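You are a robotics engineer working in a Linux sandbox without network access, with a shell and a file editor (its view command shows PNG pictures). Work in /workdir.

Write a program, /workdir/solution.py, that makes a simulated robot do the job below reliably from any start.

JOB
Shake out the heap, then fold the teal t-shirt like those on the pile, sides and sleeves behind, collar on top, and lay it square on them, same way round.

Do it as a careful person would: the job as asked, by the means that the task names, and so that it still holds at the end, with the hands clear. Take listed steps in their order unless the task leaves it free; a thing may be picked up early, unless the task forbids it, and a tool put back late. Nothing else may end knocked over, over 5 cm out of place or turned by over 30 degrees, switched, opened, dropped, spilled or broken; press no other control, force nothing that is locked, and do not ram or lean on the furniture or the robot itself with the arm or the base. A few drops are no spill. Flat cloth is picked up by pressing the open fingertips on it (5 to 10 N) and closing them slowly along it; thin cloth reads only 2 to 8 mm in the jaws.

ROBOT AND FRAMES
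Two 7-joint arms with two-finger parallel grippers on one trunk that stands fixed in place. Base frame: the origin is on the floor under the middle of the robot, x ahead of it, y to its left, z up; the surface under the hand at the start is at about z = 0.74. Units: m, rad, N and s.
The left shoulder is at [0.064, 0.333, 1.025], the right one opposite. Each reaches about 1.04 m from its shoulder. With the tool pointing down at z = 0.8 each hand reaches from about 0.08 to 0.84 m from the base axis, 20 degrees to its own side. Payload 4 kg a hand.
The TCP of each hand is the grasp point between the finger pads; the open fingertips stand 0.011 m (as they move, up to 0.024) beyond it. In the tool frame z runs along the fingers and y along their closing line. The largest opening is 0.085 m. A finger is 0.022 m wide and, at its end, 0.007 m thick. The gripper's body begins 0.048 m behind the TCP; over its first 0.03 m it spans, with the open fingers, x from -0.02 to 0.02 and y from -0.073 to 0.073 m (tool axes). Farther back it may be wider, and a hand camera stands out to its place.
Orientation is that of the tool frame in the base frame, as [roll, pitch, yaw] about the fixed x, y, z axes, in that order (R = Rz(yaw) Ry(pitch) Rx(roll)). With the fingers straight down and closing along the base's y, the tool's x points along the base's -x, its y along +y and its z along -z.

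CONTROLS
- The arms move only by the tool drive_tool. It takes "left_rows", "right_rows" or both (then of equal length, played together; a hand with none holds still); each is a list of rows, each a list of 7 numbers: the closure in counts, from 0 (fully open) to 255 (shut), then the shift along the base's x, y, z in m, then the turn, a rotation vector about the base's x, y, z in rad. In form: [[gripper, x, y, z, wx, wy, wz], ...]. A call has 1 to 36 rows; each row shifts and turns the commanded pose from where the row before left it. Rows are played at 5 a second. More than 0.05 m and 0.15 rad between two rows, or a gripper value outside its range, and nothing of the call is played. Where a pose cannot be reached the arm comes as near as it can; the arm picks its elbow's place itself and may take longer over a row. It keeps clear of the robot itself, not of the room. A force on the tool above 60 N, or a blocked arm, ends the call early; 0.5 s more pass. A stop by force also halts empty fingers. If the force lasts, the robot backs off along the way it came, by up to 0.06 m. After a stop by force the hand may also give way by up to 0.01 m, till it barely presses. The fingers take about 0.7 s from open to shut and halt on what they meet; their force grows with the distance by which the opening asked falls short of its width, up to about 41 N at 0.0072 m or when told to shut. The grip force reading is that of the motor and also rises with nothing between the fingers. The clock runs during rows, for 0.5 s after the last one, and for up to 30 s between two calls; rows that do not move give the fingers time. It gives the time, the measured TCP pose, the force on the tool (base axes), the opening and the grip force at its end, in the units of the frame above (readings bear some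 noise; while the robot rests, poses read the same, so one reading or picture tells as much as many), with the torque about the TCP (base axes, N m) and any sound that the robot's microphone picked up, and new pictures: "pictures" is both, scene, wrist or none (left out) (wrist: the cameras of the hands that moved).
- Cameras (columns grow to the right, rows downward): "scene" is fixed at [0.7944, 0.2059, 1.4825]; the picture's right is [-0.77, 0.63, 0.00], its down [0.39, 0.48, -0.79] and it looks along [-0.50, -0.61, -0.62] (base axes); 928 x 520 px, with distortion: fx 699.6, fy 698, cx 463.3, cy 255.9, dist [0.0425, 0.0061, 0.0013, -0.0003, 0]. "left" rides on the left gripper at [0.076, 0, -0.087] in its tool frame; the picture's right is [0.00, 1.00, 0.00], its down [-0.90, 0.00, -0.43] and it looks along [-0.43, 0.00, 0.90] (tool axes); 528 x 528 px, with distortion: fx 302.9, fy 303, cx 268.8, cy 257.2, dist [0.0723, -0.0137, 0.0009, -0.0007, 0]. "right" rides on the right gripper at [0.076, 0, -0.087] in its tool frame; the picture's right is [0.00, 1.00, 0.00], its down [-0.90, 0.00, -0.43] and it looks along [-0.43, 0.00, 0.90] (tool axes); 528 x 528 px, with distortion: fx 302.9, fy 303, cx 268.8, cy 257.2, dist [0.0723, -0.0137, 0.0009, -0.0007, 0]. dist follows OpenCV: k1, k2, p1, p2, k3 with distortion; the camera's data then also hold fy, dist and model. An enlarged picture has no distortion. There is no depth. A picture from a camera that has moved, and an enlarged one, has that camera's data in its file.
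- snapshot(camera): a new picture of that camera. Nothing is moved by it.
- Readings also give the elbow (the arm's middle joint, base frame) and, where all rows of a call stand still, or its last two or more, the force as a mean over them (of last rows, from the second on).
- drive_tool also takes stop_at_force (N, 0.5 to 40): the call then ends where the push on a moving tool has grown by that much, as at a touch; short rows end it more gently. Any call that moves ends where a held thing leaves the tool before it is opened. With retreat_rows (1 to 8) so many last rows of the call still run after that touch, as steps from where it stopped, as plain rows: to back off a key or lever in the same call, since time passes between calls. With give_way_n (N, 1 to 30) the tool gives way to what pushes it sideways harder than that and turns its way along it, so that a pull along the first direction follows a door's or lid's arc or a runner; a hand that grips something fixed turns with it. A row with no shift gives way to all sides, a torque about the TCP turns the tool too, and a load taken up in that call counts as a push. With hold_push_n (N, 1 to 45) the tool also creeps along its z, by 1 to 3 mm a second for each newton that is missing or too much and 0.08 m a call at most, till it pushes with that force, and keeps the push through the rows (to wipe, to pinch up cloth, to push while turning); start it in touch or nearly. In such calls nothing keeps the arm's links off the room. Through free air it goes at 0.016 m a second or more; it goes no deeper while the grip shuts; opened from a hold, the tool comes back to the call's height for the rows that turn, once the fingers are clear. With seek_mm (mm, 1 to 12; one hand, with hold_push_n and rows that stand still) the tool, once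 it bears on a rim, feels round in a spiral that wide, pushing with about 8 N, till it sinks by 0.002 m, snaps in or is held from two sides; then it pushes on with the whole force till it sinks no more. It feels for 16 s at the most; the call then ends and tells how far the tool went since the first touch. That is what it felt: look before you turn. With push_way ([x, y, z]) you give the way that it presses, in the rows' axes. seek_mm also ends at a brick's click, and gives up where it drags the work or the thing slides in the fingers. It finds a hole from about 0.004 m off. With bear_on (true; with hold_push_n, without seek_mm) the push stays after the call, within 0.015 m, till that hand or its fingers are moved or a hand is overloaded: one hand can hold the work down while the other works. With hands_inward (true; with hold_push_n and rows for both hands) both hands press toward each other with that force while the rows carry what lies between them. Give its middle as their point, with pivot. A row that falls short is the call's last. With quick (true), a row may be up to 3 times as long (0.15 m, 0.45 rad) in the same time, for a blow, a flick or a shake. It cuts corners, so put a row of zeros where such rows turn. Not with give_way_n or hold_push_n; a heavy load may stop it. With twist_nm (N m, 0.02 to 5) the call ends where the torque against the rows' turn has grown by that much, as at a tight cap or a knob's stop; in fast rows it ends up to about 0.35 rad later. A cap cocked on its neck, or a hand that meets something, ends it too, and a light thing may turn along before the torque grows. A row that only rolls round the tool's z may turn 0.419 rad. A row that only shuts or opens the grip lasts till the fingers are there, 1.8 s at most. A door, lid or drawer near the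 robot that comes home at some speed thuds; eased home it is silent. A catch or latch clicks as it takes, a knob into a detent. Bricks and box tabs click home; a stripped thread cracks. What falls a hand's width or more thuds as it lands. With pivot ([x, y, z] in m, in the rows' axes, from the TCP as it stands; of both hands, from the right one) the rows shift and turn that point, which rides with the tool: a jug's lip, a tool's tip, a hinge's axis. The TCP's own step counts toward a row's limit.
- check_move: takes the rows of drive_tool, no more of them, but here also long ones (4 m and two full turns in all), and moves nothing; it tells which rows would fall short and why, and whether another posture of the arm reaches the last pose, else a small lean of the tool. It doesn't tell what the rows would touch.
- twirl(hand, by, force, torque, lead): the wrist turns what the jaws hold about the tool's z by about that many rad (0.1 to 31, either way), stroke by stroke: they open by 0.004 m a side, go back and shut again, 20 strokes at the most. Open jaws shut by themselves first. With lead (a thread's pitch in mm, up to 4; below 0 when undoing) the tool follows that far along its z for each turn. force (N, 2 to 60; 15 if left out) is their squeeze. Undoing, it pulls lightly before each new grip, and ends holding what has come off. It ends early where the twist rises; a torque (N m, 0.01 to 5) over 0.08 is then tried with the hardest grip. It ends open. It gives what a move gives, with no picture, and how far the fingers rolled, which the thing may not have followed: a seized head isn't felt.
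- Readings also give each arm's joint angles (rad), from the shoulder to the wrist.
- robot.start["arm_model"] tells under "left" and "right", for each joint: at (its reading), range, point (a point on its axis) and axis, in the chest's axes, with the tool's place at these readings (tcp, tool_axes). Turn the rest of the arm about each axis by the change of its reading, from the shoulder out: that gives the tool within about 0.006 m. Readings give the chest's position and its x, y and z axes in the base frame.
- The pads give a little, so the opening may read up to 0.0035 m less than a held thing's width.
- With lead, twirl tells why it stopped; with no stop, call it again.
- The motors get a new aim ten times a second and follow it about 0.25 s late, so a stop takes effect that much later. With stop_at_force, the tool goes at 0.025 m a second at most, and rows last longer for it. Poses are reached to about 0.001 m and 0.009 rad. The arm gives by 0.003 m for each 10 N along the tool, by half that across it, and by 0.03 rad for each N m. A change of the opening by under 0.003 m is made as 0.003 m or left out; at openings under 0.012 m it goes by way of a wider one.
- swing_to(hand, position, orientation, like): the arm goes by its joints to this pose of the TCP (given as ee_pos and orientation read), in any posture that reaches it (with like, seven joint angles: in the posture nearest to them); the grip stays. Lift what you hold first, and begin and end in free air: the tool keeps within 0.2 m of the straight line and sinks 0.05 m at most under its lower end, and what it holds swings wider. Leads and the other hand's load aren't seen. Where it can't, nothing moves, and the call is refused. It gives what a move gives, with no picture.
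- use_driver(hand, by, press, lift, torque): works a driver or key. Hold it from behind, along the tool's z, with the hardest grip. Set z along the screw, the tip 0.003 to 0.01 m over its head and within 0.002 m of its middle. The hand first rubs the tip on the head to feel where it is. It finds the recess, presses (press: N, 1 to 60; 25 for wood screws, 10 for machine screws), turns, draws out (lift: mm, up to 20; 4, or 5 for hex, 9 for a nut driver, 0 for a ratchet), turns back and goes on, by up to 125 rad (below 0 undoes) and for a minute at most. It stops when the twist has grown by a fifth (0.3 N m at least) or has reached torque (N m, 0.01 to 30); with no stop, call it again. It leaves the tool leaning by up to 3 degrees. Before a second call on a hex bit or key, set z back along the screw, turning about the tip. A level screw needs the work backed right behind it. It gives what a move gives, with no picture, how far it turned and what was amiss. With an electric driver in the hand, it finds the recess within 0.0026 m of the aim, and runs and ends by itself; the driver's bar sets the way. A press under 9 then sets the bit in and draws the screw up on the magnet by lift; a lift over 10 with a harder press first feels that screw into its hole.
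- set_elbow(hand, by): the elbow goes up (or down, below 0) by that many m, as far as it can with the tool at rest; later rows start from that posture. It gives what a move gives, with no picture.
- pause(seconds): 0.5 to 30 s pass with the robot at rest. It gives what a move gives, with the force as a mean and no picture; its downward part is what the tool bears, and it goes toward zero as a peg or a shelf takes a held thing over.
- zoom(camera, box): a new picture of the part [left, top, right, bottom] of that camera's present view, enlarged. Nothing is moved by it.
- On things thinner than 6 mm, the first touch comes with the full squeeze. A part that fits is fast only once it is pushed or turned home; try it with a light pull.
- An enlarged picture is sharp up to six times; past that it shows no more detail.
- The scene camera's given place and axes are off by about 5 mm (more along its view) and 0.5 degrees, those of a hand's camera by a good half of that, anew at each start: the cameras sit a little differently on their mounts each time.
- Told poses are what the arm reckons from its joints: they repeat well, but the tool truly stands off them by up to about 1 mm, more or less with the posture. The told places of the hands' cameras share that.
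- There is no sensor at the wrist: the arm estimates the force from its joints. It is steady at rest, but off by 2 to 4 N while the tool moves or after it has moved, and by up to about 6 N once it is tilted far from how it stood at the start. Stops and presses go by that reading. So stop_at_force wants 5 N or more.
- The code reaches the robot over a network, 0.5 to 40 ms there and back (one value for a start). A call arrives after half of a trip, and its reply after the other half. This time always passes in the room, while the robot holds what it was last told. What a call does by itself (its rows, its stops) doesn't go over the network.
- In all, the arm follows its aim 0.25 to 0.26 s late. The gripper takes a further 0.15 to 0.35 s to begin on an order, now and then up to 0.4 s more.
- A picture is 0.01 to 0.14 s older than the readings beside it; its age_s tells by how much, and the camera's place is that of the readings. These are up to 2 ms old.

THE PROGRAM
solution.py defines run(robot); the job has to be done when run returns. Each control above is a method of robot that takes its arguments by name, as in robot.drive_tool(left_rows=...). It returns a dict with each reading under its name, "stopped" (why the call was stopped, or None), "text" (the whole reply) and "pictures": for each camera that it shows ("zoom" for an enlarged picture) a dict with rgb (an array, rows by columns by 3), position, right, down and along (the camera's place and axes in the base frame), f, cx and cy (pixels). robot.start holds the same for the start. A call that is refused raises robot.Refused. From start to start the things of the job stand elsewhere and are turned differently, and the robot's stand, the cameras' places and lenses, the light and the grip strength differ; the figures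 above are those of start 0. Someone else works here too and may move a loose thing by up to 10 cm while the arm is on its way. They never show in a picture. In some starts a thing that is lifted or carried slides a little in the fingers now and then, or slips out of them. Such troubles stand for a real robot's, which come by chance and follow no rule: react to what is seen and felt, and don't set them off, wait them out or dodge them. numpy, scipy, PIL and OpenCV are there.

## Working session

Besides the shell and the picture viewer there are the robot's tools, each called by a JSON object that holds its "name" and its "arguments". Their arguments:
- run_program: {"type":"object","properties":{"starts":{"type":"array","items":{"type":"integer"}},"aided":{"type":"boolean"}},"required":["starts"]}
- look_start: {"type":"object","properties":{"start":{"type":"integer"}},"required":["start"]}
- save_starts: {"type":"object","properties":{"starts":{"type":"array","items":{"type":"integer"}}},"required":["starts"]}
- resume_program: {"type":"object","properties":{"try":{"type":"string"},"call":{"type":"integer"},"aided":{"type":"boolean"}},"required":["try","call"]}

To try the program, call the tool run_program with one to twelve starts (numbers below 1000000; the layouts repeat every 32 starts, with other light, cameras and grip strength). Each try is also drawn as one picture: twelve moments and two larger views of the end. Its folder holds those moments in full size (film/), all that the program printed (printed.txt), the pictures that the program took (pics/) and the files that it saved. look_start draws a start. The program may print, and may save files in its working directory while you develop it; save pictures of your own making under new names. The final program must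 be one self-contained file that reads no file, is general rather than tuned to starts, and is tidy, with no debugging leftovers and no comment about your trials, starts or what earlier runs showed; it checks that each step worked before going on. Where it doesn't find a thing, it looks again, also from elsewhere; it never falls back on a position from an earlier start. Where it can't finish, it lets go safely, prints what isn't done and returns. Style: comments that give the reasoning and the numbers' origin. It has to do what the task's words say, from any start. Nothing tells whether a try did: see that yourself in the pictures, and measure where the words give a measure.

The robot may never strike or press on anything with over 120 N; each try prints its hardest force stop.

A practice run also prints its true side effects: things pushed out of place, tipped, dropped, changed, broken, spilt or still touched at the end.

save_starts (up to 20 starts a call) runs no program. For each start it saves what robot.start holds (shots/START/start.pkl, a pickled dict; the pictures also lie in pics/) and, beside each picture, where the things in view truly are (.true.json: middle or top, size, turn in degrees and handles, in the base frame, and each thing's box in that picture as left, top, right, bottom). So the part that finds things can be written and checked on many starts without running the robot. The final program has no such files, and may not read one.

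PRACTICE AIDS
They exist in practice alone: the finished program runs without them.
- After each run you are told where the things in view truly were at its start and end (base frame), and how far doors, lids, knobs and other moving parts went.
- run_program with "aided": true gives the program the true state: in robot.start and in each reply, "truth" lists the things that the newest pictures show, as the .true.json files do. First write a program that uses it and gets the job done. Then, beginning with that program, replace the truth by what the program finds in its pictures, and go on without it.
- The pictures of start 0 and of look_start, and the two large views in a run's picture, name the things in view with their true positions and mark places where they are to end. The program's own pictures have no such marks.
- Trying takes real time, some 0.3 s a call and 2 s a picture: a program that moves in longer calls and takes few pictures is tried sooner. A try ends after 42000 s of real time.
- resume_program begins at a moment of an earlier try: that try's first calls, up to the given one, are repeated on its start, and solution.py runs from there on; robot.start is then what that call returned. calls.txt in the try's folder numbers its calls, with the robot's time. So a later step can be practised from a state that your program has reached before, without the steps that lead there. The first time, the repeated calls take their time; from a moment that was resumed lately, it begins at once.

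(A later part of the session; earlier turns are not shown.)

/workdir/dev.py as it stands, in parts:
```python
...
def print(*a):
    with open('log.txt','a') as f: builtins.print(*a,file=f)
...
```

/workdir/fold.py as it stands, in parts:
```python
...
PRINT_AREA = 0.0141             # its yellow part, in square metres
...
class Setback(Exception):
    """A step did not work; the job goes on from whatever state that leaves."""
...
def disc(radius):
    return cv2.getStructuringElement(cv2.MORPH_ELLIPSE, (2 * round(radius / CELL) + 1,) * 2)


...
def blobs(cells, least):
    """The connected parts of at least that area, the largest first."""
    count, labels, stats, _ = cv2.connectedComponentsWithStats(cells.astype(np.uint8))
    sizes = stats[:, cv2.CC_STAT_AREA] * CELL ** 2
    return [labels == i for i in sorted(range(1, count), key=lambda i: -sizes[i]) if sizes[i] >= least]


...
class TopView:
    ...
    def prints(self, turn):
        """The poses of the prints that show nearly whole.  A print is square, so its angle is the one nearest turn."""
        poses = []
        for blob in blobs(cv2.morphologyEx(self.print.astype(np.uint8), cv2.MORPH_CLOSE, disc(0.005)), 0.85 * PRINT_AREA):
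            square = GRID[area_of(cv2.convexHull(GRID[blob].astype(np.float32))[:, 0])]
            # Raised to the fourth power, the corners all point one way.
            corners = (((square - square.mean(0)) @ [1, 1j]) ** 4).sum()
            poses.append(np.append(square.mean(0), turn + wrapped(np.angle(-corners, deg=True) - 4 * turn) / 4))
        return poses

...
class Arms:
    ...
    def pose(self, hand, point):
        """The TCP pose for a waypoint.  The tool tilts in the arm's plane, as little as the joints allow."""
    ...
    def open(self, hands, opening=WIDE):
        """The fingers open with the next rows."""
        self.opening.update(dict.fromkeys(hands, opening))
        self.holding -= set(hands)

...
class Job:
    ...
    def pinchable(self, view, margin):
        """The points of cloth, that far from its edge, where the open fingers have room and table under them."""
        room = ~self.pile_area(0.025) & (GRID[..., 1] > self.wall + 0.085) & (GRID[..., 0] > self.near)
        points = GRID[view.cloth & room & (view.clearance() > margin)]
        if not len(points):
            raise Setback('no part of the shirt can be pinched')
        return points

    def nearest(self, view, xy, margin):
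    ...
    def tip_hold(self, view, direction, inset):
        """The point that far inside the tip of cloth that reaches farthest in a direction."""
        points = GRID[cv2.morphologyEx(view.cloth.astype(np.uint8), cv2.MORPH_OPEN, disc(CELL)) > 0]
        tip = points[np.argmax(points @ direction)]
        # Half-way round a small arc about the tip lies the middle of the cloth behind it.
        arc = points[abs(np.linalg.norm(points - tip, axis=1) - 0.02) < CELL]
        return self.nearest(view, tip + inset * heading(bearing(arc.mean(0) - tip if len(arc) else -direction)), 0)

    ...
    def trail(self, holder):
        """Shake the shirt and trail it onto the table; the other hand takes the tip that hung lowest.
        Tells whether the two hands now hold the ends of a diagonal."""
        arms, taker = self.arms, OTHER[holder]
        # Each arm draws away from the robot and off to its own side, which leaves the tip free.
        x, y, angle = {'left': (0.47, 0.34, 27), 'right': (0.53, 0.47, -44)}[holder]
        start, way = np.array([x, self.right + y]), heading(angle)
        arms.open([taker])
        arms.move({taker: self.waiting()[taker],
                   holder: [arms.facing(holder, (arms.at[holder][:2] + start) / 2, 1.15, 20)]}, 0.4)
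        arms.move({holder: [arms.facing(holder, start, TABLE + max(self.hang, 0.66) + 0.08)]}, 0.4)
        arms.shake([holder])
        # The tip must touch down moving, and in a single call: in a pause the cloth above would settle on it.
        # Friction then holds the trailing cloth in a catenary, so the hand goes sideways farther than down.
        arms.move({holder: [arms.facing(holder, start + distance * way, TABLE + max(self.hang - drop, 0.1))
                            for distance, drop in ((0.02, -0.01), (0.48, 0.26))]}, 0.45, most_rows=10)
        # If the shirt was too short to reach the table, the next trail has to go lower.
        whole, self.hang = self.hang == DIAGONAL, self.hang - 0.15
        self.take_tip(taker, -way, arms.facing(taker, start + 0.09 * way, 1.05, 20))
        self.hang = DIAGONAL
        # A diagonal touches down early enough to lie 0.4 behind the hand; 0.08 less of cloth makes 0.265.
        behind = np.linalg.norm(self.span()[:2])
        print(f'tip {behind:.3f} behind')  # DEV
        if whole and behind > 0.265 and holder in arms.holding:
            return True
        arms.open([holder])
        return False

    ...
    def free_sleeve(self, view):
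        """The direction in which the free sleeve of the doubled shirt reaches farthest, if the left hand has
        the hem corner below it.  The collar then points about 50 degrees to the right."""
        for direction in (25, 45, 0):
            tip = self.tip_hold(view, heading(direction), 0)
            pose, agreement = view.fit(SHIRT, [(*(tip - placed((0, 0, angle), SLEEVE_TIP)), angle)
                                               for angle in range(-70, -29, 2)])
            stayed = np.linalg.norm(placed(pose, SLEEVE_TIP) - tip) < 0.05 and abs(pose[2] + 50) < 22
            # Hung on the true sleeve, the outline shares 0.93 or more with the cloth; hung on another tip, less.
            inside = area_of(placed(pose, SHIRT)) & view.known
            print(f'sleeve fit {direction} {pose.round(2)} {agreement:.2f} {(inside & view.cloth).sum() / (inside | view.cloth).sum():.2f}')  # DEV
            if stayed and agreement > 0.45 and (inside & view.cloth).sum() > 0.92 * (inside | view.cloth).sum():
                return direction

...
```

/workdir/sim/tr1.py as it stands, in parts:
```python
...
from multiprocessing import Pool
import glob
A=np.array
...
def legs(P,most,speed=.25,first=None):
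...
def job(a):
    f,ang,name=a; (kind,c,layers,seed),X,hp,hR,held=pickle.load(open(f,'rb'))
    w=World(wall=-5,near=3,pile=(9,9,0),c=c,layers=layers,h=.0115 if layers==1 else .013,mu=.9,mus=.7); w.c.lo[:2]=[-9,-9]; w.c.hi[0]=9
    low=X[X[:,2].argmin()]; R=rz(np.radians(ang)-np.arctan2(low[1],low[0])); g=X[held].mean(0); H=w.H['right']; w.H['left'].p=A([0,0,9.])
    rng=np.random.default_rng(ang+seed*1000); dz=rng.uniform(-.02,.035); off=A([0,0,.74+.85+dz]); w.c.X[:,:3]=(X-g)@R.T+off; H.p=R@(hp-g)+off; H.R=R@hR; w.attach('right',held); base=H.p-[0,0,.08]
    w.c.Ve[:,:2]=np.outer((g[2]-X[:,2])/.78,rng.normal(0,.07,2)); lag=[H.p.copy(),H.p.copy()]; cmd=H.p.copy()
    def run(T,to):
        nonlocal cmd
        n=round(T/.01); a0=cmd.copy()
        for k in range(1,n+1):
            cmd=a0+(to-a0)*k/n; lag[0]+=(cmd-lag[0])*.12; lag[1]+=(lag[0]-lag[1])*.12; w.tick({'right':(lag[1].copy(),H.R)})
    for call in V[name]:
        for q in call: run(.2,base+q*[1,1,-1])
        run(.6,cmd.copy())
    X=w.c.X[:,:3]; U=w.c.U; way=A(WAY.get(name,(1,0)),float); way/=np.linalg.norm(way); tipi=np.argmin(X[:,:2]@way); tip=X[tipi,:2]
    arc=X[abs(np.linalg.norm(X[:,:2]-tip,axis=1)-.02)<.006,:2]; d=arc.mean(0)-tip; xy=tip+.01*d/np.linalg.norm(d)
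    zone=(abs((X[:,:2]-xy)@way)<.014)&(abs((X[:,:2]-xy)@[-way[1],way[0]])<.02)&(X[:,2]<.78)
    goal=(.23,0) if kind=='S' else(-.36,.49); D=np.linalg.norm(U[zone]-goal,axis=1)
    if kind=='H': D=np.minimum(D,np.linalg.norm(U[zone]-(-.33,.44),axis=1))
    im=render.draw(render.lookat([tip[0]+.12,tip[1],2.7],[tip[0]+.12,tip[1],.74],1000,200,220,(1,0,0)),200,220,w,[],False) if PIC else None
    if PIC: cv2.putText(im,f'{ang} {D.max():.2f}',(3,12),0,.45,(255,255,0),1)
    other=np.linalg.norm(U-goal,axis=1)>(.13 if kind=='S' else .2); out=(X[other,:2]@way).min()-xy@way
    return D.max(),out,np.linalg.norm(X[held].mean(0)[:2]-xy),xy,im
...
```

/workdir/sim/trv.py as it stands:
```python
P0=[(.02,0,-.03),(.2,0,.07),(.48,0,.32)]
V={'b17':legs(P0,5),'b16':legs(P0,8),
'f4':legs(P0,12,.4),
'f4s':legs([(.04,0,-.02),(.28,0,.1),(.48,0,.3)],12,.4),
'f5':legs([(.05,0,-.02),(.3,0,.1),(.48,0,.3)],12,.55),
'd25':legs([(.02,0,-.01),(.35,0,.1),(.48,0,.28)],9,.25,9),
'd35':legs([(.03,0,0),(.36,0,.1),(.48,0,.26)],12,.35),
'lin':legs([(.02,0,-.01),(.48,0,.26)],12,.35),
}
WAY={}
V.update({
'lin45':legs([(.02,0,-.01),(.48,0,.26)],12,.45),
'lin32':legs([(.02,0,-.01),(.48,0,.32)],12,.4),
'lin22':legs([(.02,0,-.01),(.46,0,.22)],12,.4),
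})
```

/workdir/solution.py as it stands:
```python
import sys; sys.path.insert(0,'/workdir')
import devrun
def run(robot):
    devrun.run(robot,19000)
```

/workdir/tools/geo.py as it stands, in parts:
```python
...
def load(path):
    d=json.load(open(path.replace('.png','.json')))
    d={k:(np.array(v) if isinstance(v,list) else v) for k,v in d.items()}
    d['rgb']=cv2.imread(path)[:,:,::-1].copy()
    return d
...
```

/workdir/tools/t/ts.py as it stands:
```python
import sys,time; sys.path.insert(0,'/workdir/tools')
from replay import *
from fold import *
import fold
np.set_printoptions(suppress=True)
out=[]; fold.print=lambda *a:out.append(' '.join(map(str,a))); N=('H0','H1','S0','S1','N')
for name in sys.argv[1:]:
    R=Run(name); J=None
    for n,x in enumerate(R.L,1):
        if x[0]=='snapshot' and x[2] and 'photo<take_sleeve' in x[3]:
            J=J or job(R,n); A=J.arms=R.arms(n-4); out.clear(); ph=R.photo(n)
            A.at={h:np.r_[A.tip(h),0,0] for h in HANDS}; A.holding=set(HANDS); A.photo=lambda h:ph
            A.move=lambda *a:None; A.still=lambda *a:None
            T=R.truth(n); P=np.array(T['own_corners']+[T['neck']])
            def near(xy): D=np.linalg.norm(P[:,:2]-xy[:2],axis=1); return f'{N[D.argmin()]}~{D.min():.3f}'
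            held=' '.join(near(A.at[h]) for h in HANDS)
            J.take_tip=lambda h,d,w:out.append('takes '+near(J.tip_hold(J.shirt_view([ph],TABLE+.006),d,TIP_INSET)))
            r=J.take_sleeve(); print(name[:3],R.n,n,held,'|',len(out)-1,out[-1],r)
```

```bash
cd /workdir/sim; python - <<'E'
import pickle,glob
for f in sorted(glob.glob('/tmp/hang_*')):
    a,X,hp,hR,held=pickle.load(open(f,'rb')); print(a,round(X[held,2].mean()-X[:,2].min(),3),end='; ')
E
sed -i 's/dz=rng.uniform(-.02,.035)/dz=rng.uniform(*eval(os.environ.get("DZ","(-.02,.035)")))/; s/^import glob/import glob,os/' tr1.py; cat >> trv.py <<'E'
V.update({'l3':legs([(.02,0,-.03),(.48,0,.25)],12,.45),'l4':legs([(.03,0,-.04),(.48,0,.25)],12,.45)})
E
DZ="(-.04,-.015)" timeout 570 python tr1.py 'S_0.022_?_[145]' lin45 l3 l4; cd ../tools; python trails.py 017 | grep "r holds S.~0.0[012]" | sed 's/.*drops//; s/|.*//' | awk '{split($1,a,":");split($2,b,":"); print (a[2]>b[2]?a[2]:b[2])}' | sort | uniq -c | tr '\n' ';'
```

```text
('H', 0.018, 1, 0) 0.768; ('H', 0.022, 1, 1) 0.768; ('H', 0.022, 1, 3) 0.768; ('H', 0.022, 2, 4) 0.768; ('H', 0.022, 2, 5) 0.769; ('H', 0.026, 1, 2) 0.765; ('S', 0.018, 1, 0) 0.781; ('S', 0.022, 1, 1) 0.779; ('S', 0.022, 1, 3) 0.781; ('S', 0.022, 2, 4) 0.776; ('S', 0.022, 2, 5) 0.778; ('S', 0.026, 1, 2) 0.78; lin45 [7]
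   S_0.022_1_1   2/ 6/45   2/ 5/45   2/ 5/45   2/ 5/43   2/ 6/43   2/ 7/47
   S_0.022_2_4   4/ 3/41   3/ 5/46   3/ 7/48   3/ 8/46   3/ 4/43   3/ 3/43
   S_0.022_2_5   3/ 4/44   7/ 3/44   3/ 5/48   3/ 7/46   3/ 3/43   3/ 4/44
  clean 17 of 18 out 0.051 behind 0.45
l3 [7]
   S_0.022_1_1   2/ 7/44   2/ 6/44   2/ 6/44   2/ 6/41   3/ 7/43   2/ 7/45
   S_0.022_2_4   4/ 4/41   4/ 4/43   3/ 6/46   3/ 8/44   3/ 5/42   3/ 3/42
   S_0.022_2_5   3/ 4/43   6/ 4/43   3/ 6/47   3/ 8/45   3/ 4/41   3/ 4/42
  clean 17 of 18 out 0.055 behind 0.43
l4 [7]
   S_0.022_1_1   2/ 7/43   2/ 6/43   2/ 6/44   2/ 7/40   3/ 8/43   2/ 7/45
   S_0.022_2_4   4/ 3/40   4/ 4/43   3/ 6/46   3/ 8/44   3/ 6/42   3/ 4/41
   S_0.022_2_5   3/ 4/42   3/ 4/43   3/ 4/45   3/ 9/45   3/ 4/42   3/ 4/41
  clean 18 of 18 out 0.055 behind 0.43
      1 0.74;      1 0.75;      2 0.76;      1 0.77;      7 0.78;     11 0.79;      5 0.80;      1 0.81;
```

```bash
cd /workdir; cat > /tmp/ed.py <<'E'
s=open('fold.py').read()
def rep(a,b):
    global s
    assert s.count(a)==1,(s.count(a),a); s=s.replace(a,b)
rep("((0.02, -0.01), (0.48, 0.26))]}, 0.45, most_rows=10)","((0.025, -0.03), (0.48, 0.25))]}, 0.45, most_rows=10)")
rep("# A diagonal touches down early enough to lie 0.4 behind the hand; 0.08 less of cloth makes 0.265.","# A diagonal touches down early enough to lie 0.42 behind the hand; 0.09 less of cloth makes 0.265.")
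rep('''        tip = points[np.argmax(points @ direction)]
''','''        if not len(points):
            raise Setback('no tip of the shirt is in view')
        tip = points[np.argmax(points @ direction)]
''')
rep('''        poses = []
        for blob in blobs(cv2.morphologyEx(self.print.astype(np.uint8), cv2.MORPH_CLOSE, disc(0.005)), 0.85 * PRINT_AREA):
''','''        poses = []
        closed = cv2.morphologyEx(self.print.astype(np.uint8), cv2.MORPH_CLOSE, disc(0.005))
        for blob in blobs(closed, 0.85 * PRINT_AREA):
''')
open('fold.py','w').write(s)
E
python /tmp/ed.py; grep -v '# DEV' fold.py > /tmp/final.py; awk 'length>120{print FILENAME": "FNR": "length}' /tmp/final.py; cat > tools/lint.py <<'E'
import ast,sys,re
src=open(sys.argv[1]).read(); T=ast.parse(src)
loads={n.id for n in ast.walk(T) if isinstance(n,ast.Name) and isinstance(n.ctx,ast.Load)}; attrs={n.attr for n in ast.walk(T) if isinstance(n,ast.Attribute) and isinstance(n.ctx,ast.Load)}
for n in T.body:
    if isinstance(n,ast.Assign):
        for m in ast.walk(n.targets[0]):
            if isinstance(m,ast.Name) and m.id not in loads: print('unused constant',m.id)
for f in ast.walk(T):
    if isinstance(f,ast.FunctionDef):
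        if f.name not in loads|attrs and f.name not in('__init__','run'): print('unused function',f.name)
        L={n.id for n in ast.walk(f) if isinstance(n,ast.Name) and isinstance(n.ctx,ast.Load)}
        for n in ast.walk(f):
            if isinstance(n,ast.Name) and isinstance(n.ctx,ast.Store) and n.id not in L and n.id!='_': print('unused local',f.name,n.id)
        for a in f.args.args:
            if a.arg not in L and a.arg!='self': print('unused arg',f.name,a.arg)
    if isinstance(f,ast.Attribute) and isinstance(f.ctx,ast.Store) and f.attr not in attrs: print('unused attribute',f.attr)
E
python tools/lint.py /tmp/final.py; cat sim/drytest.py | head -60
```

```text
import sys; sys.path.insert(0,'/workdir')
from fake import *
import dry, fold, logbot, os
from multiprocessing import Pool
def job(n):
    out=f'/tmp/dry{n}'; os.makedirs(out,exist_ok=True); os.chdir(out); open('log.txt','w'); f=Fake(n,False,out); f.picture=lambda n:dict(rgb=np.ones((8,8,3)),position=np.ones(3),cx=1,cy=1,f=1); f.begin()
    def survey(j):
        j.arms.unpark(j.lookouts()); p=f.w.pile; j.pile=np.r_[p[:2]-.06*fold.heading(np.degrees(p[2])),np.degrees(p[2])]; j.wall=f.w.wall; j.right=max(j.wall,j.pile[1]-.7); j.near=max(.26,j.pile[0]-.17)
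    R=logbot.Logged(f,1e9,False); dry.dry(R,0,survey=survey)
    W={i+1:x[3].split('<dry')[0].split('<')[-1] for i,x in enumerate(R.L)}
    print(n,f.w.wall,f.w.pile.round(2),'; '.join(f'{k}{v[0]}({v[1]} {W[v[1]]})' for k,v in f.worst.items()),[l for l in open('log.txt') if l.startswith('S')],flush=True)
with Pool(2) as p: p.map(job,[int(a) for a in sys.argv[1:]] or range(32),1)
```

```bash
cd /workdir/sim; timeout 570 python drytest.py 2>&1 | cut -c1-250
```

```text
multiprocessing.pool.RemoteTraceback: 
"""
Traceback (most recent call last):
  File "/workdir/sim/drytest.py", line 9, in job
    R=logbot.Logged(f,1e9,False); dry.dry(R,0,survey=survey)
                                  ~~~~~~~^^^^^^^^^^^^^^^^^^^
  File "/workdir/dry.py", line 29, in dry
    j.hang=.56; j.trail('right'); a.open(['right']); j.trail('left'); a.open(['left']); j.trail('right')
                ~~~~~~~^^^^^^^^^
  File "/workdir/fold.py", line 768, in trail
    arms.move({holder: [arms.facing(holder, start + distance * way, TABLE + max(self.hang - drop, 0.1))
    ~~~~~~~~~^^^^^^^^^^^^^^^^^^^^^^^^^^^^^^^^^^^^^^^^^^^^^^^^^^^^^^^^^^^^^^^^^^^^^^^^^^^^^^^^^^^^^^^^^^
TypeError: dry.<locals>.A.move() got an unexpected keyword argument 'most_rows'
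"""

The above exception was the direct cause of the following exception:

Traceback (most recent call last):
  File "/workdir/sim/drytest.py", line 12, in <module>
    with Pool(2) as p: p.map(job,[int(a) for a in sys.argv[1:]] or range(32),1)
                       ~~~~~^^^^^^^^^^^^^^^^^^^^^^^^^^^^^^^^^^^^^^^^^^^^^^^^^^^
TypeError: dry.<locals>.A.move() got an unexpected keyword argument 'most_rows'
```

```bash
cd /workdir; cat dry.py; sed -i 's/def move(s,paths,speed=\([0-9.]*\))/def move(s,paths,speed=\1,most_rows=6)/' dry.py; grep -n "move" dry.py | head
```

```text
"""development only: the whole motion sequence with no cloth, never lower than FLOOR"""
import sys; sys.path.insert(0,'/workdir')
import numpy as np, traceback, fold, logbot
from fold import *
from logbot import log
def dry(robot,FLOOR=.91,whole=True,survey=None):
    fold.print=log
    class A(Arms):
        def check_hold(s): pass
        def move(s,paths,speed=.25):
            paths={h:[np.r_[p[:2],max(p[2],FLOOR),p[3:]] for p in P] for h,P in paths.items()}
            try: Arms.move(s,paths,speed)
            except Setback as e: log('SETBACK',e)
            for h in paths:
                if np.linalg.norm(s.at[h][:3]-paths[h][-1][:3])>.01: log('SHORT',h,s.at[h].round(3),paths[h][-1].round(3))
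        def pinch(s,targets,opening,unsure=0): s.opening.update(dict.fromkeys(targets,opening)); s.move({h:[p+[0,0,.09,0,0],p] for h,p in targets.items()},.4); s.holding|=set(targets)
    class J(Job):
        def take_tip(s,hand,direction,watch):
            a=s.arms; a.move({hand:[watch]},.4); xy=s.next or a.at[OTHER[hand]][:2]+direction*.36; s.next=None; s.pinch({hand:a.facing(hand,xy,TABLE)},.04)
        def take_photos(s):
            if s.pile is None: Job.take_photos(s)
    j=J(robot); j.arms=a=A(robot); j.next=None
    if survey: survey(j)
    else: j.survey()
    log('pile',j.pile.round(3),'wall',j.wall,'near',j.near)
    if not whole: return
    j.look()
    y=j.right; a.move({**j.waiting(),'right':[a.facing('right',(.55,y+.16),z,t) for z,t in((1.02,20),(.82,0))]},.4)
    j.hang=.56; j.trail('right'); a.open(['right']); j.trail('left'); a.open(['left']); j.trail('right')
    j.lay(.65,.47,y+.105,max(j.near+.02,j.pile[0]-.11)); e=a.at['right'][0]; a.release(['right']); w=spot((e+.24,y+.36),1.15,0,20)
    a.move({'right':[spot((.5,y+.2),1.,0),w]},.4); j.next=(e+.45,y+.52); j.take_tip('right',None,w); j.lay(SIDE_SPAN,.67,y+.14,j.near+.015,.03); a.release(HANDS); j.look()
    pose=np.array([j.near+.25,y+.31,-75.])
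    for xy in placed(pose,[(.085,.36),(.085,-.35)]):
        w=a.facing('right',np.maximum(xy-[.05,0],[.42,j.wall+.12]),1.05,15); a.move({**j.waiting(),'right':[w]},.4); j.next=tuple(np.maximum(xy,[j.near,j.wall+.085])); j.take_tip('right',None,w); j.trail('right'); j.look()
    V=TopView([],TABLE); V.cloth=area_of(placed(pose,SHIRT))
    j.fold_across(V,pose); j.look()
    pose=np.r_[np.array([max(j.near+.03,.31),y+.265])+.205*heading(70)+.113*heading(-20),-20.]
    V.cloth=area_of(placed(pose,mirrored([(FOLD_EDGE,SEAM),*SLEEVE,SHOULDER,*NECK])))
    j.take_collar(pose); j.trail('right'); j.look(); j.fold_onto_pile(V,pose); j.look(); j.take_collar(j.pile); j.trail('right')
10:        def move(s,paths,speed=.25,most_rows=6):
12:            try: Arms.move(s,paths,speed)
16:        def pinch(s,targets,opening,unsure=0): s.opening.update(dict.fromkeys(targets,opening)); s.move({h:[p+[0,0,.09,0,0],p] for h,p in targets.items()},.4); s.holding|=set(targets)
19:            a=s.arms; a.move({hand:[watch]},.4); xy=s.next or a.at[OTHER[hand]][:2]+direction*.36; s.next=None; s.pinch({hand:a.facing(hand,xy,TABLE)},.04)
28:    y=j.right; a.move({**j.waiting(),'right':[a.facing('right',(.55,y+.16),z,t) for z,t in((1.02,20),(.82,0))]},.4)
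31:    a.move({'right':[spot((.5,y+.2),1.,0),w]},.4); j.next=(e+.45,y+.52); j.take_tip('right',None,w); j.lay(SIDE_SPAN,.67,y+.14,j.near+.015,.03); a.release(HANDS); j.look()
34:        w=a.facing('right',np.maximum(xy-[.05,0],[.42,j.wall+.12]),1.05,15); a.move({**j.waiting(),'right':[w]},.4); j.next=tuple(np.maximum(xy,[j.near,j.wall+.085])); j.take_tip('right',None,w); j.trail('right'); j.look()
```

```bash
cd /workdir; sed -i 's/try: Arms.move(s,paths,speed)/try: Arms.move(s,paths,speed,most_rows)/' dry.py; cd sim; timeout 575 python drytest.py 2>&1 | cut -c1-250
```

```text
1 -0.703 [0.44 0.06 0.02]  []
0 -0.6 [ 0.44  0.11 -0.19]  []
2 -0.54 [0.49 0.16 0.19] left q2 -0.36(118 fold_onto_pile) []
3 -0.537 [ 0.42  0.21 -0.02] right joint step 0.45(22 trail); left q2 -0.46(117 fold_onto_pile) []
4 -0.585 [ 0.41  0.21 -0.12] left joint step 0.46(64 look); left q2 -0.46(114 fold_onto_pile) []
5 -0.6 [0.47 0.2  0.02]  []
7 -0.535 [ 0.48  0.23 -0.02]  []
6 -0.545 [ 0.46  0.18 -0.14]  []
8 -0.597 [0.42 0.09 0.07] right joint step 0.76(1 unpark); left q2 -0.47(119 fold_onto_pile) []
9 -0.5 [0.43 0.26 0.05] right joint step 0.46(71 trail); left q2 -0.47(114 fold_onto_pile) []
10 -0.497 [0.52 0.26 0.05] right joint step 0.47(71 trail) []
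11 -0.49 [0.42 0.2  0.1 ] right joint step 0.46(22 trail); right elbow wall 0.113(50 release); left q2 -0.52(114 fold_onto_pile) []
12 -0.535 [ 0.48  0.16 -0.09]  []
13 -0.497 [0.47 0.26 0.05] right joint step 0.46(71 trail) []
14 -0.6 [ 0.44  0.1  -0.12]  []
15 -0.587 [ 0.43  0.17 -0.12] left q2 -0.41(119 fold_onto_pile) []
16 -0.502 [ 0.5   0.18 -0.12]  []
17 -0.492 [0.47 0.27 0.05] right joint step 0.46(71 trail) []
18 -0.6 [0.43 0.14 0.23] left q2 -0.5(120 fold_onto_pile) []
19 -0.49 [ 0.44  0.22 -0.1 ] left q2 -0.38(114 fold_onto_pile) []
21 -0.603 [ 0.42  0.13 -0.03] right joint step 0.49(1 unpark); left q2 -0.44(119 fold_onto_pile) []
20 -0.495 [ 0.52  0.2  -0.14] right joint step 0.46(22 trail) []
22 -0.593 [ 0.42  0.07 -0.03] left q2 -0.39(119 fold_onto_pile) []
23 -0.49 [0.43 0.27 0.05] right joint step 0.47(71 trail); left q2 -0.47(114 fold_onto_pile) []
24 -0.5 [ 0.49  0.28 -0.31] right joint step 0.5(71 trail) []
25 -0.487 [0.43 0.27 0.05] right joint step 0.47(71 trail); left q2 -0.47(114 fold_onto_pile) []
26 -0.54 [ 0.49  0.19 -0.14]  []
27 -0.5 [0.41 0.28 0.02] right joint step 0.47(71 trail); left q2 -0.5(114 fold_onto_pile) []
28 -0.54 [ 0.48  0.29 -0.16] right joint step 0.5(71 trail) []
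29 -0.5 [0.5  0.23 0.02] right joint step 0.47(22 trail) []
30 -0.492 [0.42 0.26 0.17] right joint step 0.46(71 trail); left q2 -0.53(114 fold_onto_pile) []
31 -0.482 [ 0.44  0.3  -0.1 ] right joint step 0.51(71 trail); left q2 -0.39(114 fold_onto_pile) []
```

```bash
cd /workdir/sim; cat tryit.py | head -40; timeout 560 python tryit.py steps=12 c=.024 mu=.9 mus=.7 init=heap 23 26 2>&1 | tail -40 | cut -c1-200
```

```text
# usage: tryit.py [key=value ...] starts...
import sys; sys.path.insert(0,'/workdir')
from fake import *
import fold, traceback, io, contextlib, time
from multiprocessing import Pool
O=dict(mu=.6,mus=.45,c=.024,layers=1,slip=0,seed=0,init='loose',steps=5,size=200,per=7); O.update({k:(v if k=='init' else eval(v)) for k,v in(a.split('=') for a in sys.argv[1:] if '=' in a)})
for k in O:
    if k.isupper(): setattr(fold,k,O[k])
def held(w): return ' '.join(f"{n[0]}{w.c.U[H.held].mean(0).round(2)}±{w.c.U[H.held].std(0).max():.2f}" for n,H in w.H.items() if len(H.held))
def job(n):
    out=f'/tmp/fake{n}'; os.makedirs(out,exist_ok=True); open(out+'/warn.txt','w'); L=O['layers']
    f=Fake(n,True,out,O['seed'],O['slip'],c=O['c'],mu=O['mu'],mus=O['mus'],layers=L,h=.0115 if L==1 else .013); w=f.w; rng=np.random.default_rng(n+O['seed'])
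    if O['init']=='heap': f.begin(np.load(f'/workdir/sim/heap{L}_{(n+O["seed"])%(6 if L==1 else 2)}.npy')@rz(rng.uniform(0,6)).T+[f.heap[0],max(f.heap[1],w.wall+.2),0])
    elif O['init']=='loose': w.place(.6,w.wall+.36,rng.uniform(-.2,.2),rng.choice([-1,1])); w.c.X[:,1]=np.maximum(w.c.X[:,1],w.wall+.003); w.go(1.); f.begin()
    else: w.place(max(.26,w.pile[0]-.17)+.27,max(w.wall,w.pile[1]-.7)+.345,-np.radians(77),1 if O['init']=='up' else -1); w.go(1.); f.begin()
    buf=open(out+'/log.txt','w+',1)
    class J(fold.Job):
        n=0
        def step(self):
            self.n+=1
            return True if self.n>O['steps'] else fold.Job.step(self)
    def survey(j):
        j.arms.unpark(j.lookouts()); p=f.w.pile; j.pile=np.r_[p[:2]-.068*fold.heading(np.degrees(p[2])),np.degrees(p[2])]; j.wall=f.w.wall; j.right=max(j.wall,j.pile[1]-.7); j.near=max(.26,j.pile[0]-.17)
    if O['init'] in('up','down'): J.survey=survey
    def wrap(name,kind):
        def g(self,*a,**k):
            n0=f.n
            try: return getattr(fold.Job,name)(self,*a,**k)
            finally: print(f'  {name} calls {n0+1}-{f.n} t={w.t:.0f} cpu={time.process_time():.0f} {held(w)}'); w.shot(kind,f'{n} {name}')
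        setattr(J,name,g)
    for name,kind in dict(grasp='side',trail='top',lay='top',take_sleeve='top',fold_across='top',fold_onto_pile='top').items(): wrap(name,kind)
    if O['init']=='loose':
        def grasp(self):
            J.grasp=fold.Job.grasp; self.hang=.56; self.arms.pinch({'right':self.arms.facing('right',w.at(rng.uniform(-.08,.08),.54)[:2],.74)},.06)
        J.grasp=grasp
    f.filming=len(sys.argv)>1 and O.get('film',0)
    with contextlib.redirect_stdout(buf):
        os.chdir(out); open('log.txt','a'); import logbot; logbot.log=lambda *a:print(*a,file=open(out+'/calls.txt','a')); open(out+'/calls.txt','w')
        try: J(logbot.Logged(f,1e9,False)).run()
        except Exception: traceback.print_exc(file=buf)
multiprocessing.pool.RemoteTraceback: 
"""
Traceback (most recent call last):
  File "/workdir/sim/tryit.py", line 13, in job
    if O['init']=='heap': f.begin(np.load(f'/workdir/sim/heap{L}_{(n+O["seed"])%(6 if L==1 else 2)}.npy')@rz(rng.uniform(0,6)).T+[f.heap[0],max(f.heap[1],w.wall+.2),0])
                          ~~~~~~~^^^^^^^^^^^^^^^^^^^^^^^^^^^^^^^^^^^^^^^^^^^^^^^^^^^^^^^^^^^^^^^^^^^^^^^^^^^^^^^^^^^^^^^^^^^^^^^^^^^^^^^^^^^^^^^^^^^^^^^^^^^^^^^^^^^^^^^
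  File "/workdir/sim/fake.py", line 28, in begin
    if X is not None: c=s.w.c; c.X[:,:3]=X; c.Ve[:]=0; c.m=-1
                               ~~~^^^^^^
ValueError: could not broadcast input array from shape (2709,3) into shape (2945,3)
"""

The above exception was the direct cause of the following exception:

Traceback (most recent call last):
  File "/workdir/sim/tryit.py", line 45, in <module>
    with Pool(2) as p: R=p.map(job,[int(a) for a in sys.argv[1:] if '=' not in a],1)
                         ~~~~~^^^^^^^^^^^^^^^^^^^^^^^^^^^^^^^^^^^^^^^^^^^^^^^^^^^^^^
ValueError: could not broadcast input array from shape (2709,3) into shape (2945,3)
```

```bash
cd /workdir/sim; timeout 570 python tryit.py steps=6 c=.024 mu=.9 mus=.7 init=loose 23 26 2>&1 | tail -70 | cut -c1-170
```

```text
  lay calls 36-42 t=61 cpu=42 l[0.22 0.01]±0.01 r[-0.21  0.6 ]±0.02
sleeve fit 25 [  0.34  -0.09 -43.49] 0.27 0.88
sleeve fit 45 [  0.34  -0.09 -41.38] 0.27 0.88
sleeve fit 0 [  0.32  -0.1  -47.49] 0.25 0.86
  take_sleeve calls 43-56 t=75 cpu=50 r[0.21 0.6 ]±0.01
tip 0.371 behind
  trail calls 57-66 t=89 cpu=61 l[-0.22  0.01]±0.01 r[0.21 0.6 ]±0.01
  lay calls 67-73 t=99 cpu=71 l[-0.22  0.01]±0.01 r[0.21 0.6 ]±0.01
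sleeve fit 25 [ 3.300e-01 -3.000e-02 -7.273e+01] 0.58 0.92
sleeve fit 45 [ 3.300e-01 -6.000e-02 -6.806e+01] 0.51 0.93
sleeve fit 0 [ 3.300e-01 -3.000e-02 -7.282e+01] 0.58 0.93
  take_sleeve calls 74-87 t=114 cpu=80 r[-0.22  0.59]±0.02
tip 0.373 behind
  trail calls 88-97 t=128 cpu=91 l[0.22 0.  ]±0.01 r[-0.22  0.59]±0.02
  lay calls 98-104 t=138 cpu=101 l[0.22 0.  ]±0.01 r[-0.22  0.59]±0.02
sleeve fit 25 [ 3.700e-01 -4.000e-02 -6.682e+01] 0.71 0.97
  take_sleeve calls 105-115 t=149 cpu=106 l[0.22 0.  ]±0.01 r[0.35 0.49]±0.01
  lay calls 116-124 t=162 cpu=118 l[0.22 0.  ]±0.01 r[0.35 0.49]±0.01
spread at [  0.594  -0.129 -77.413]: seams [0.229 0.228] body 1.00 creased 0.000 sleeve 1.00
  fold_across calls 132-146 t=194 cpu=133 
collar [0.236 0.004] 0.84
halved at [ 4.6600e-01  6.0000e-03 -1.9667e+01]: fold -0.106 seam 0.231 creased 0.000
  fold_onto_pile calls 152-175 t=233 cpu=168 
on the pile at [-0.005  0.013] -0.8: askew 0.016 creased 0.000 0.073 past [(14, 27), (-2, 2), (-6, 10), (-19, -6)]
done
103: right elbow wall =0.112; 122: right elbow wall =0.109; 123: right elbow wall =0.099; 124: right elbow wall =0.102; 127: right elbow wall =0.111
== 26 W-0.54 pile [ 0.49  0.19 -0.14] t=312 box [-0.18  -0.158 -0.001] [0.174 0.144 0.036]
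spread at [  0.672  -0.183 -90.893]: seams [0.226 0.299] body 1.00 creased 0.010 sleeve 1.00
tip 0.387 behind
  trail calls 16-25 t=36 cpu=18 l[-0.03  0.  ]±0.13 r[-0.07  0.54]±0.01
tip 0.276 behind
  trail calls 26-36 t=51 cpu=32 l[-0.03  0.  ]±0.13 r[-0.06  0.64]±0.02
  lay calls 37-43 t=61 cpu=43 l[-0.03  0.  ]±0.13 r[-0.06  0.64]±0.02
sleeve fit 25 [  0.26  -0.18 -83.97] 0.81 0.97
sleeve fit 45 [  0.21  -0.2  -23.48] 0.33 0.11
sleeve fit 0 [  0.26  -0.18 -83.97] 0.81 0.97
  take_sleeve calls 44-57 t=75 cpu=57 r[0.35 0.49]±0.01
tip 0.350 behind
  trail calls 58-68 t=91 cpu=71 l[-0.33  0.44]±0.03 r[0.35 0.49]±0.01
  lay calls 69-75 t=101 cpu=79 l[-0.33  0.44]±0.03 r[0.35 0.49]±0.01
sleeve fit 25 [ 0.53 -0.04  0.9 ] 0.33 0.77
sleeve fit 45 [ 0.53 -0.04  0.9 ] 0.33 0.77
sleeve fit 0 [ 0.67 -0.49  2.24] 0.25 0.08
  take_sleeve calls 76-89 t=116 cpu=86 r[0.22 0.01]±0.01
tip 0.420 behind
  trail calls 90-100 t=131 cpu=97 l[-0.25  0.57]±0.06 r[0.22 0.01]±0.01
  lay calls 101-107 t=141 cpu=107 l[-0.25  0.57]±0.06 r[0.22 0.01]±0.01
sleeve fit 25 [ 3.700e-01 -6.000e-02 -6.774e+01] 0.35 0.88
sleeve fit 45 [ 3.700e-01 -6.000e-02 -6.774e+01] 0.35 0.88
sleeve fit 0 [ 3.800e-01 -6.000e-02 -7.504e+01] 0.29 0.89
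  take_sleeve calls 108-121 t=156 cpu=118 r[0.35 0.49]±0.01
tip 0.426 behind
  trail calls 122-132 t=171 cpu=129 l[-0.22  0.01]±0.01 r[0.35 0.49]±0.01
  lay calls 133-139 t=181 cpu=138 l[-0.22  0.01]±0.01 r[0.35 0.49]±0.01
sleeve fit 25 [  0.48  -0.12 -44.8 ] 0.83 0.98
  take_sleeve calls 140-153 t=196 cpu=145 r[-0.34  0.49]±0.01
tip 0.374 behind
  trail calls 154-164 t=211 cpu=156 l[0.23 0.02]±0.00 r[-0.34  0.49]±0.01
  lay calls 165-171 t=221 cpu=166 l[0.23 0.02]±0.00 r[-0.34  0.49]±0.01
sleeve fit 25 [  0.49  -0.11 -45.07] 0.86 0.99
  take_sleeve calls 172-182 t=232 cpu=171 l[0.23 0.02]±0.00 r[0.34 0.5 ]±0.01
  lay calls 183-191 t=246 cpu=181 l[0.23 0.02]±0.00 r[0.34 0.5 ]±0.01
spread at [  0.587  -0.21  -79.217]: seams [0.23 0.23] body 1.00 creased 0.000 sleeve 1.00
  fold_across calls 199-213 t=277 cpu=197 
collar [0.235 0.003] 0.84
halved at [  0.468  -0.077 -19.994]: fold -0.101 seam 0.231 creased 0.000
  fold_onto_pile calls 219-233 t=305 cpu=218 
on the pile at [-0.007 -0.006] -0.1: askew 0.009 creased 0.000 0.076 past [(-3, 7), (14, 17), (-6, 7), (-18, -3)]
done
138: right elbow wall =0.113; 139: right elbow wall =0.114; 140: right elbow wall =0.111; 169: right elbow wall =0.113; 170: right elbow wall =0.089; 171: right elbow wal
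```

```bash
cd /workdir; cat > /tmp/ed.py <<'E'
s=open('fold.py').read()
def rep(a,b):
    global s
    assert s.count(a)==1,(s.count(a),a); s=s.replace(a,b)
rep("for angle in range(-70, -29, 2)])","for angle in range(-76, -29, 2)])")
rep("and abs(pose[2] + 50) < 22","and -78 < pose[2] < -28")
rep('''        the hem corner below it.  The collar then points about 50 degrees to the right."""''','''        the hem corner below it.  The collar then points 45 degrees to the right, or 70 if the right hand had
        the shoulder instead of the sleeve."""''')
open('fold.py','w').write(s)
E
python /tmp/ed.py; cd tools/t; cat /tmp/a.txt /tmp/b.txt | sort > /tmp/old.txt; (timeout 570 python ts.py $(cd /workdir/runs; ls -d 016_*) > /tmp/a.txt &  timeout 570 python ts.py $(cd /workdir/runs; ls -d 017_*) > /tmp/b.txt; wait); cat /tmp/a.txt /tmp/b.txt | sort | diff /tmp/old.txt -; cd /workdir; cp fold.py v/fold_018.py; cp solution.py v/devwrapper.py; grep -v '# DEV' fold.py > solution.py; python tools/lint.py solution.py; awk 'length>120{print FILENAME": "FNR": "length}' solution.py; python -c "import solution"; grep -n "print(" solution.py; sed -n '/# -- shaking out/,/# -- folding/p' solution.py
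```

```text
262:    def shows_print(self):
719:        way = heading(-turn if view.shows_print() else turn - 160)
841:        if direction is None or view.shows_print():
1011:            print('folding it again, since', flaw)
1014:        print(f'not done: the shirt is on the pile, but {flaw}' if flaw else 'done')
1043:                print('setback:', setback)
1047:        print('not done: the shirt could not be folded onto the pile')
1055:        print('not done:', reason)
    # -- shaking out

    def trail(self, holder):
        """Shake the shirt and trail it onto the table; the other hand takes the tip that hung lowest.
        Tells whether the two hands now hold the ends of a diagonal."""
        arms, taker = self.arms, OTHER[holder]
        # Each arm draws away from the robot and off to its own side, which leaves the tip free.
        x, y, angle = {'left': (0.47, 0.34, 27), 'right': (0.53, 0.47, -44)}[holder]
        start, way = np.array([x, self.right + y]), heading(angle)
        arms.open([taker])
        arms.move({taker: self.waiting()[taker],
                   holder: [arms.facing(holder, (arms.at[holder][:2] + start) / 2, 1.15, 20)]}, 0.4)
        arms.move({holder: [arms.facing(holder, start, TABLE + max(self.hang, 0.66) + 0.08)]}, 0.4)
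        arms.shake([holder])
        # The tip must touch down moving, and in a single call: in a pause the cloth above would settle on it.
        # Friction then holds the trailing cloth in a catenary, so the hand goes sideways farther than down.
        arms.move({holder: [arms.facing(holder, start + distance * way, TABLE + max(self.hang - drop, 0.1))
                            for distance, drop in ((0.025, -0.03), (0.48, 0.25))]}, 0.45, most_rows=10)
        # If the shirt was too short to reach the table, the next trail has to go lower.
        whole, self.hang = self.hang == DIAGONAL, self.hang - 0.15
        self.take_tip(taker, -way, arms.facing(taker, start + 0.09 * way, 1.05, 20))
        self.hang = DIAGONAL
        # A diagonal touches down early enough to lie 0.42 behind the hand; 0.09 less of cloth makes 0.265.
        behind = np.linalg.norm(self.span()[:2])
        if whole and behind > 0.265 and holder in arms.holding:
            return True
        arms.open([holder])
        return False

    def span(self):
        return self.arms.at['left'][:3] - self.arms.at['right'][:3]

    def carry(self, span, line):
        """Move the held line, which is span long; each entry gives the right hand's xy, the bearing
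        of the left hand from it, and the height.  Both hands turn with the line."""
        arms, paths = self.arms, {hand: [] for hand in HANDS}
        for xy, angle, height in line:
            for hand, distance in zip(HANDS, (span, 0)):
                at = xy + distance * heading(angle)
                # The wad under the fingertips is up to 0.02 thick and must not drag the pile along.
                z = max(TABLE + height, PILE_TOP + 0.035 if self.by_pile(at, 0.04) else 0)
                paths[hand].append(spot(at, z, arms.at[hand][3] + wrapped(angle - bearing(self.span()))))
        arms.move(paths)

    def lay(self, span, depth, y, end, stretch=0.0):
        """Lift the shirt by both hands, span apart, so that it hangs by depth, shake it, wider by stretch,
        and draw it flat onto the table.  The right hand goes along y and ends at x = end."""
        arms = self.arms
        # Cloth doesn't slide, so the draw must be as long as the hang and the bend where it lands,
        # as far as the left arm reaches and the table's depth of 0.8 allows.
        shoulder = arms.shoulder['left']
        reach = shoulder[0] + np.sqrt(1.03 ** 2 - (y + span - shoulder[1]) ** 2 - (TABLE + depth - shoulder[2]) ** 2)
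        far = min(end + depth + 0.04, reach, self.near + 0.7)
        paths = {}
        for hand, offset in zip(HANDS, (span + stretch, 0)):
            top = spot((min(far, 0.82), y + offset), TABLE + depth + 0.1, -10)
            paths[hand] = [arms.at[hand] * 0.7 + top * 0.3 + [0, 0, 0.05, 0, 0], top]
        arms.move(paths, 0.35)
        arms.shake(HANDS)
        self.carry(span, [((far, y), 90, depth + 0.01)])
        self.carry(span, [((far + share * (end - far), y), 90, height)
                          for share, height in ((0.3, 0.76 * depth), (0.73, 0.33 * depth), (1, 0.05))])

    def free_sleeve(self, view):
        """The direction in which the free sleeve of the doubled shirt reaches farthest, if the left hand has
        the hem corner below it.  The collar then points 45 degrees to the right, or 70 if the right hand had
        the shoulder instead of the sleeve."""
        for direction in (25, 45, 0):
            tip = self.tip_hold(view, heading(direction), 0)
            pose, agreement = view.fit(SHIRT, [(*(tip - placed((0, 0, angle), SLEEVE_TIP)), angle)
                                               for angle in range(-76, -29, 2)])
            stayed = np.linalg.norm(placed(pose, SLEEVE_TIP) - tip) < 0.05 and -78 < pose[2] < -28
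            # Hung on the true sleeve, the outline shares 0.93 or more with the cloth; hung on another tip, less.
            inside = area_of(placed(pose, SHIRT)) & view.known
            if stayed and agreement > 0.45 and (inside & view.cloth).sum() > 0.92 * (inside | view.cloth).sum():
                return direction

    def take_sleeve(self):
        """The shirt lies doubled on its diagonal.  The right hand takes the free sleeve.  Tells whether
        the left hand holds the hem corner below it, and the shirt will land face up from these two."""
        arms = self.arms
        end = arms.at['right'][0]
        arms.release(['right'])
        arms.open(['right'])
        watch = spot((end + 0.24, self.right + 0.36), 1.15, 0, 20)
        arms.move({'right': [spot((0.5, self.right + 0.2), 1.0, 0), watch]}, 0.4)
        # Only the part with the collar and the free sleeve shows its true outline.
        view = self.shirt_view([arms.photo('right')]).hide(GRID[..., 0] < end + 0.15)
        direction = self.free_sleeve(view)
        # Lifting the sleeve turns this part over, so it has to show its back now.
        if direction is None or view.shows_print():
            arms.release(['left'])
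            arms.move({'left': self.waiting()['left']}, 0.4)
        # If the right hand had the collar or a hem corner instead, a sleeve lies ahead on its right.
        self.take_tip('right', heading(-35 if direction is None else direction), watch)
        return 'left' in arms.holding

    def shake_out(self):
        """Pass the shirt on to the other hand.  Once the hands have its diagonal, spread it."""
        if self.trail('right' if 'right' in self.arms.holding else 'left'):
            # The trailed cloth has 0.08 or more of slack.  Doubled on the diagonal it hangs by 0.46.
            span = min(np.linalg.norm(self.span()) + 0.05, 0.65)
            self.lay(span, 0.47, self.right + 0.105, max(self.near + 0.02, self.pile[0] - 0.11))
            if self.take_sleeve():
                # From its side the shirt hangs by 0.67.  Shaken with that edge taut, it lets its folds fall out.
                self.lay(SIDE_SPAN, 0.67, self.right + 0.14, self.near + 0.015, 0.03)
                self.arms.release(HANDS)

    # -- folding
```

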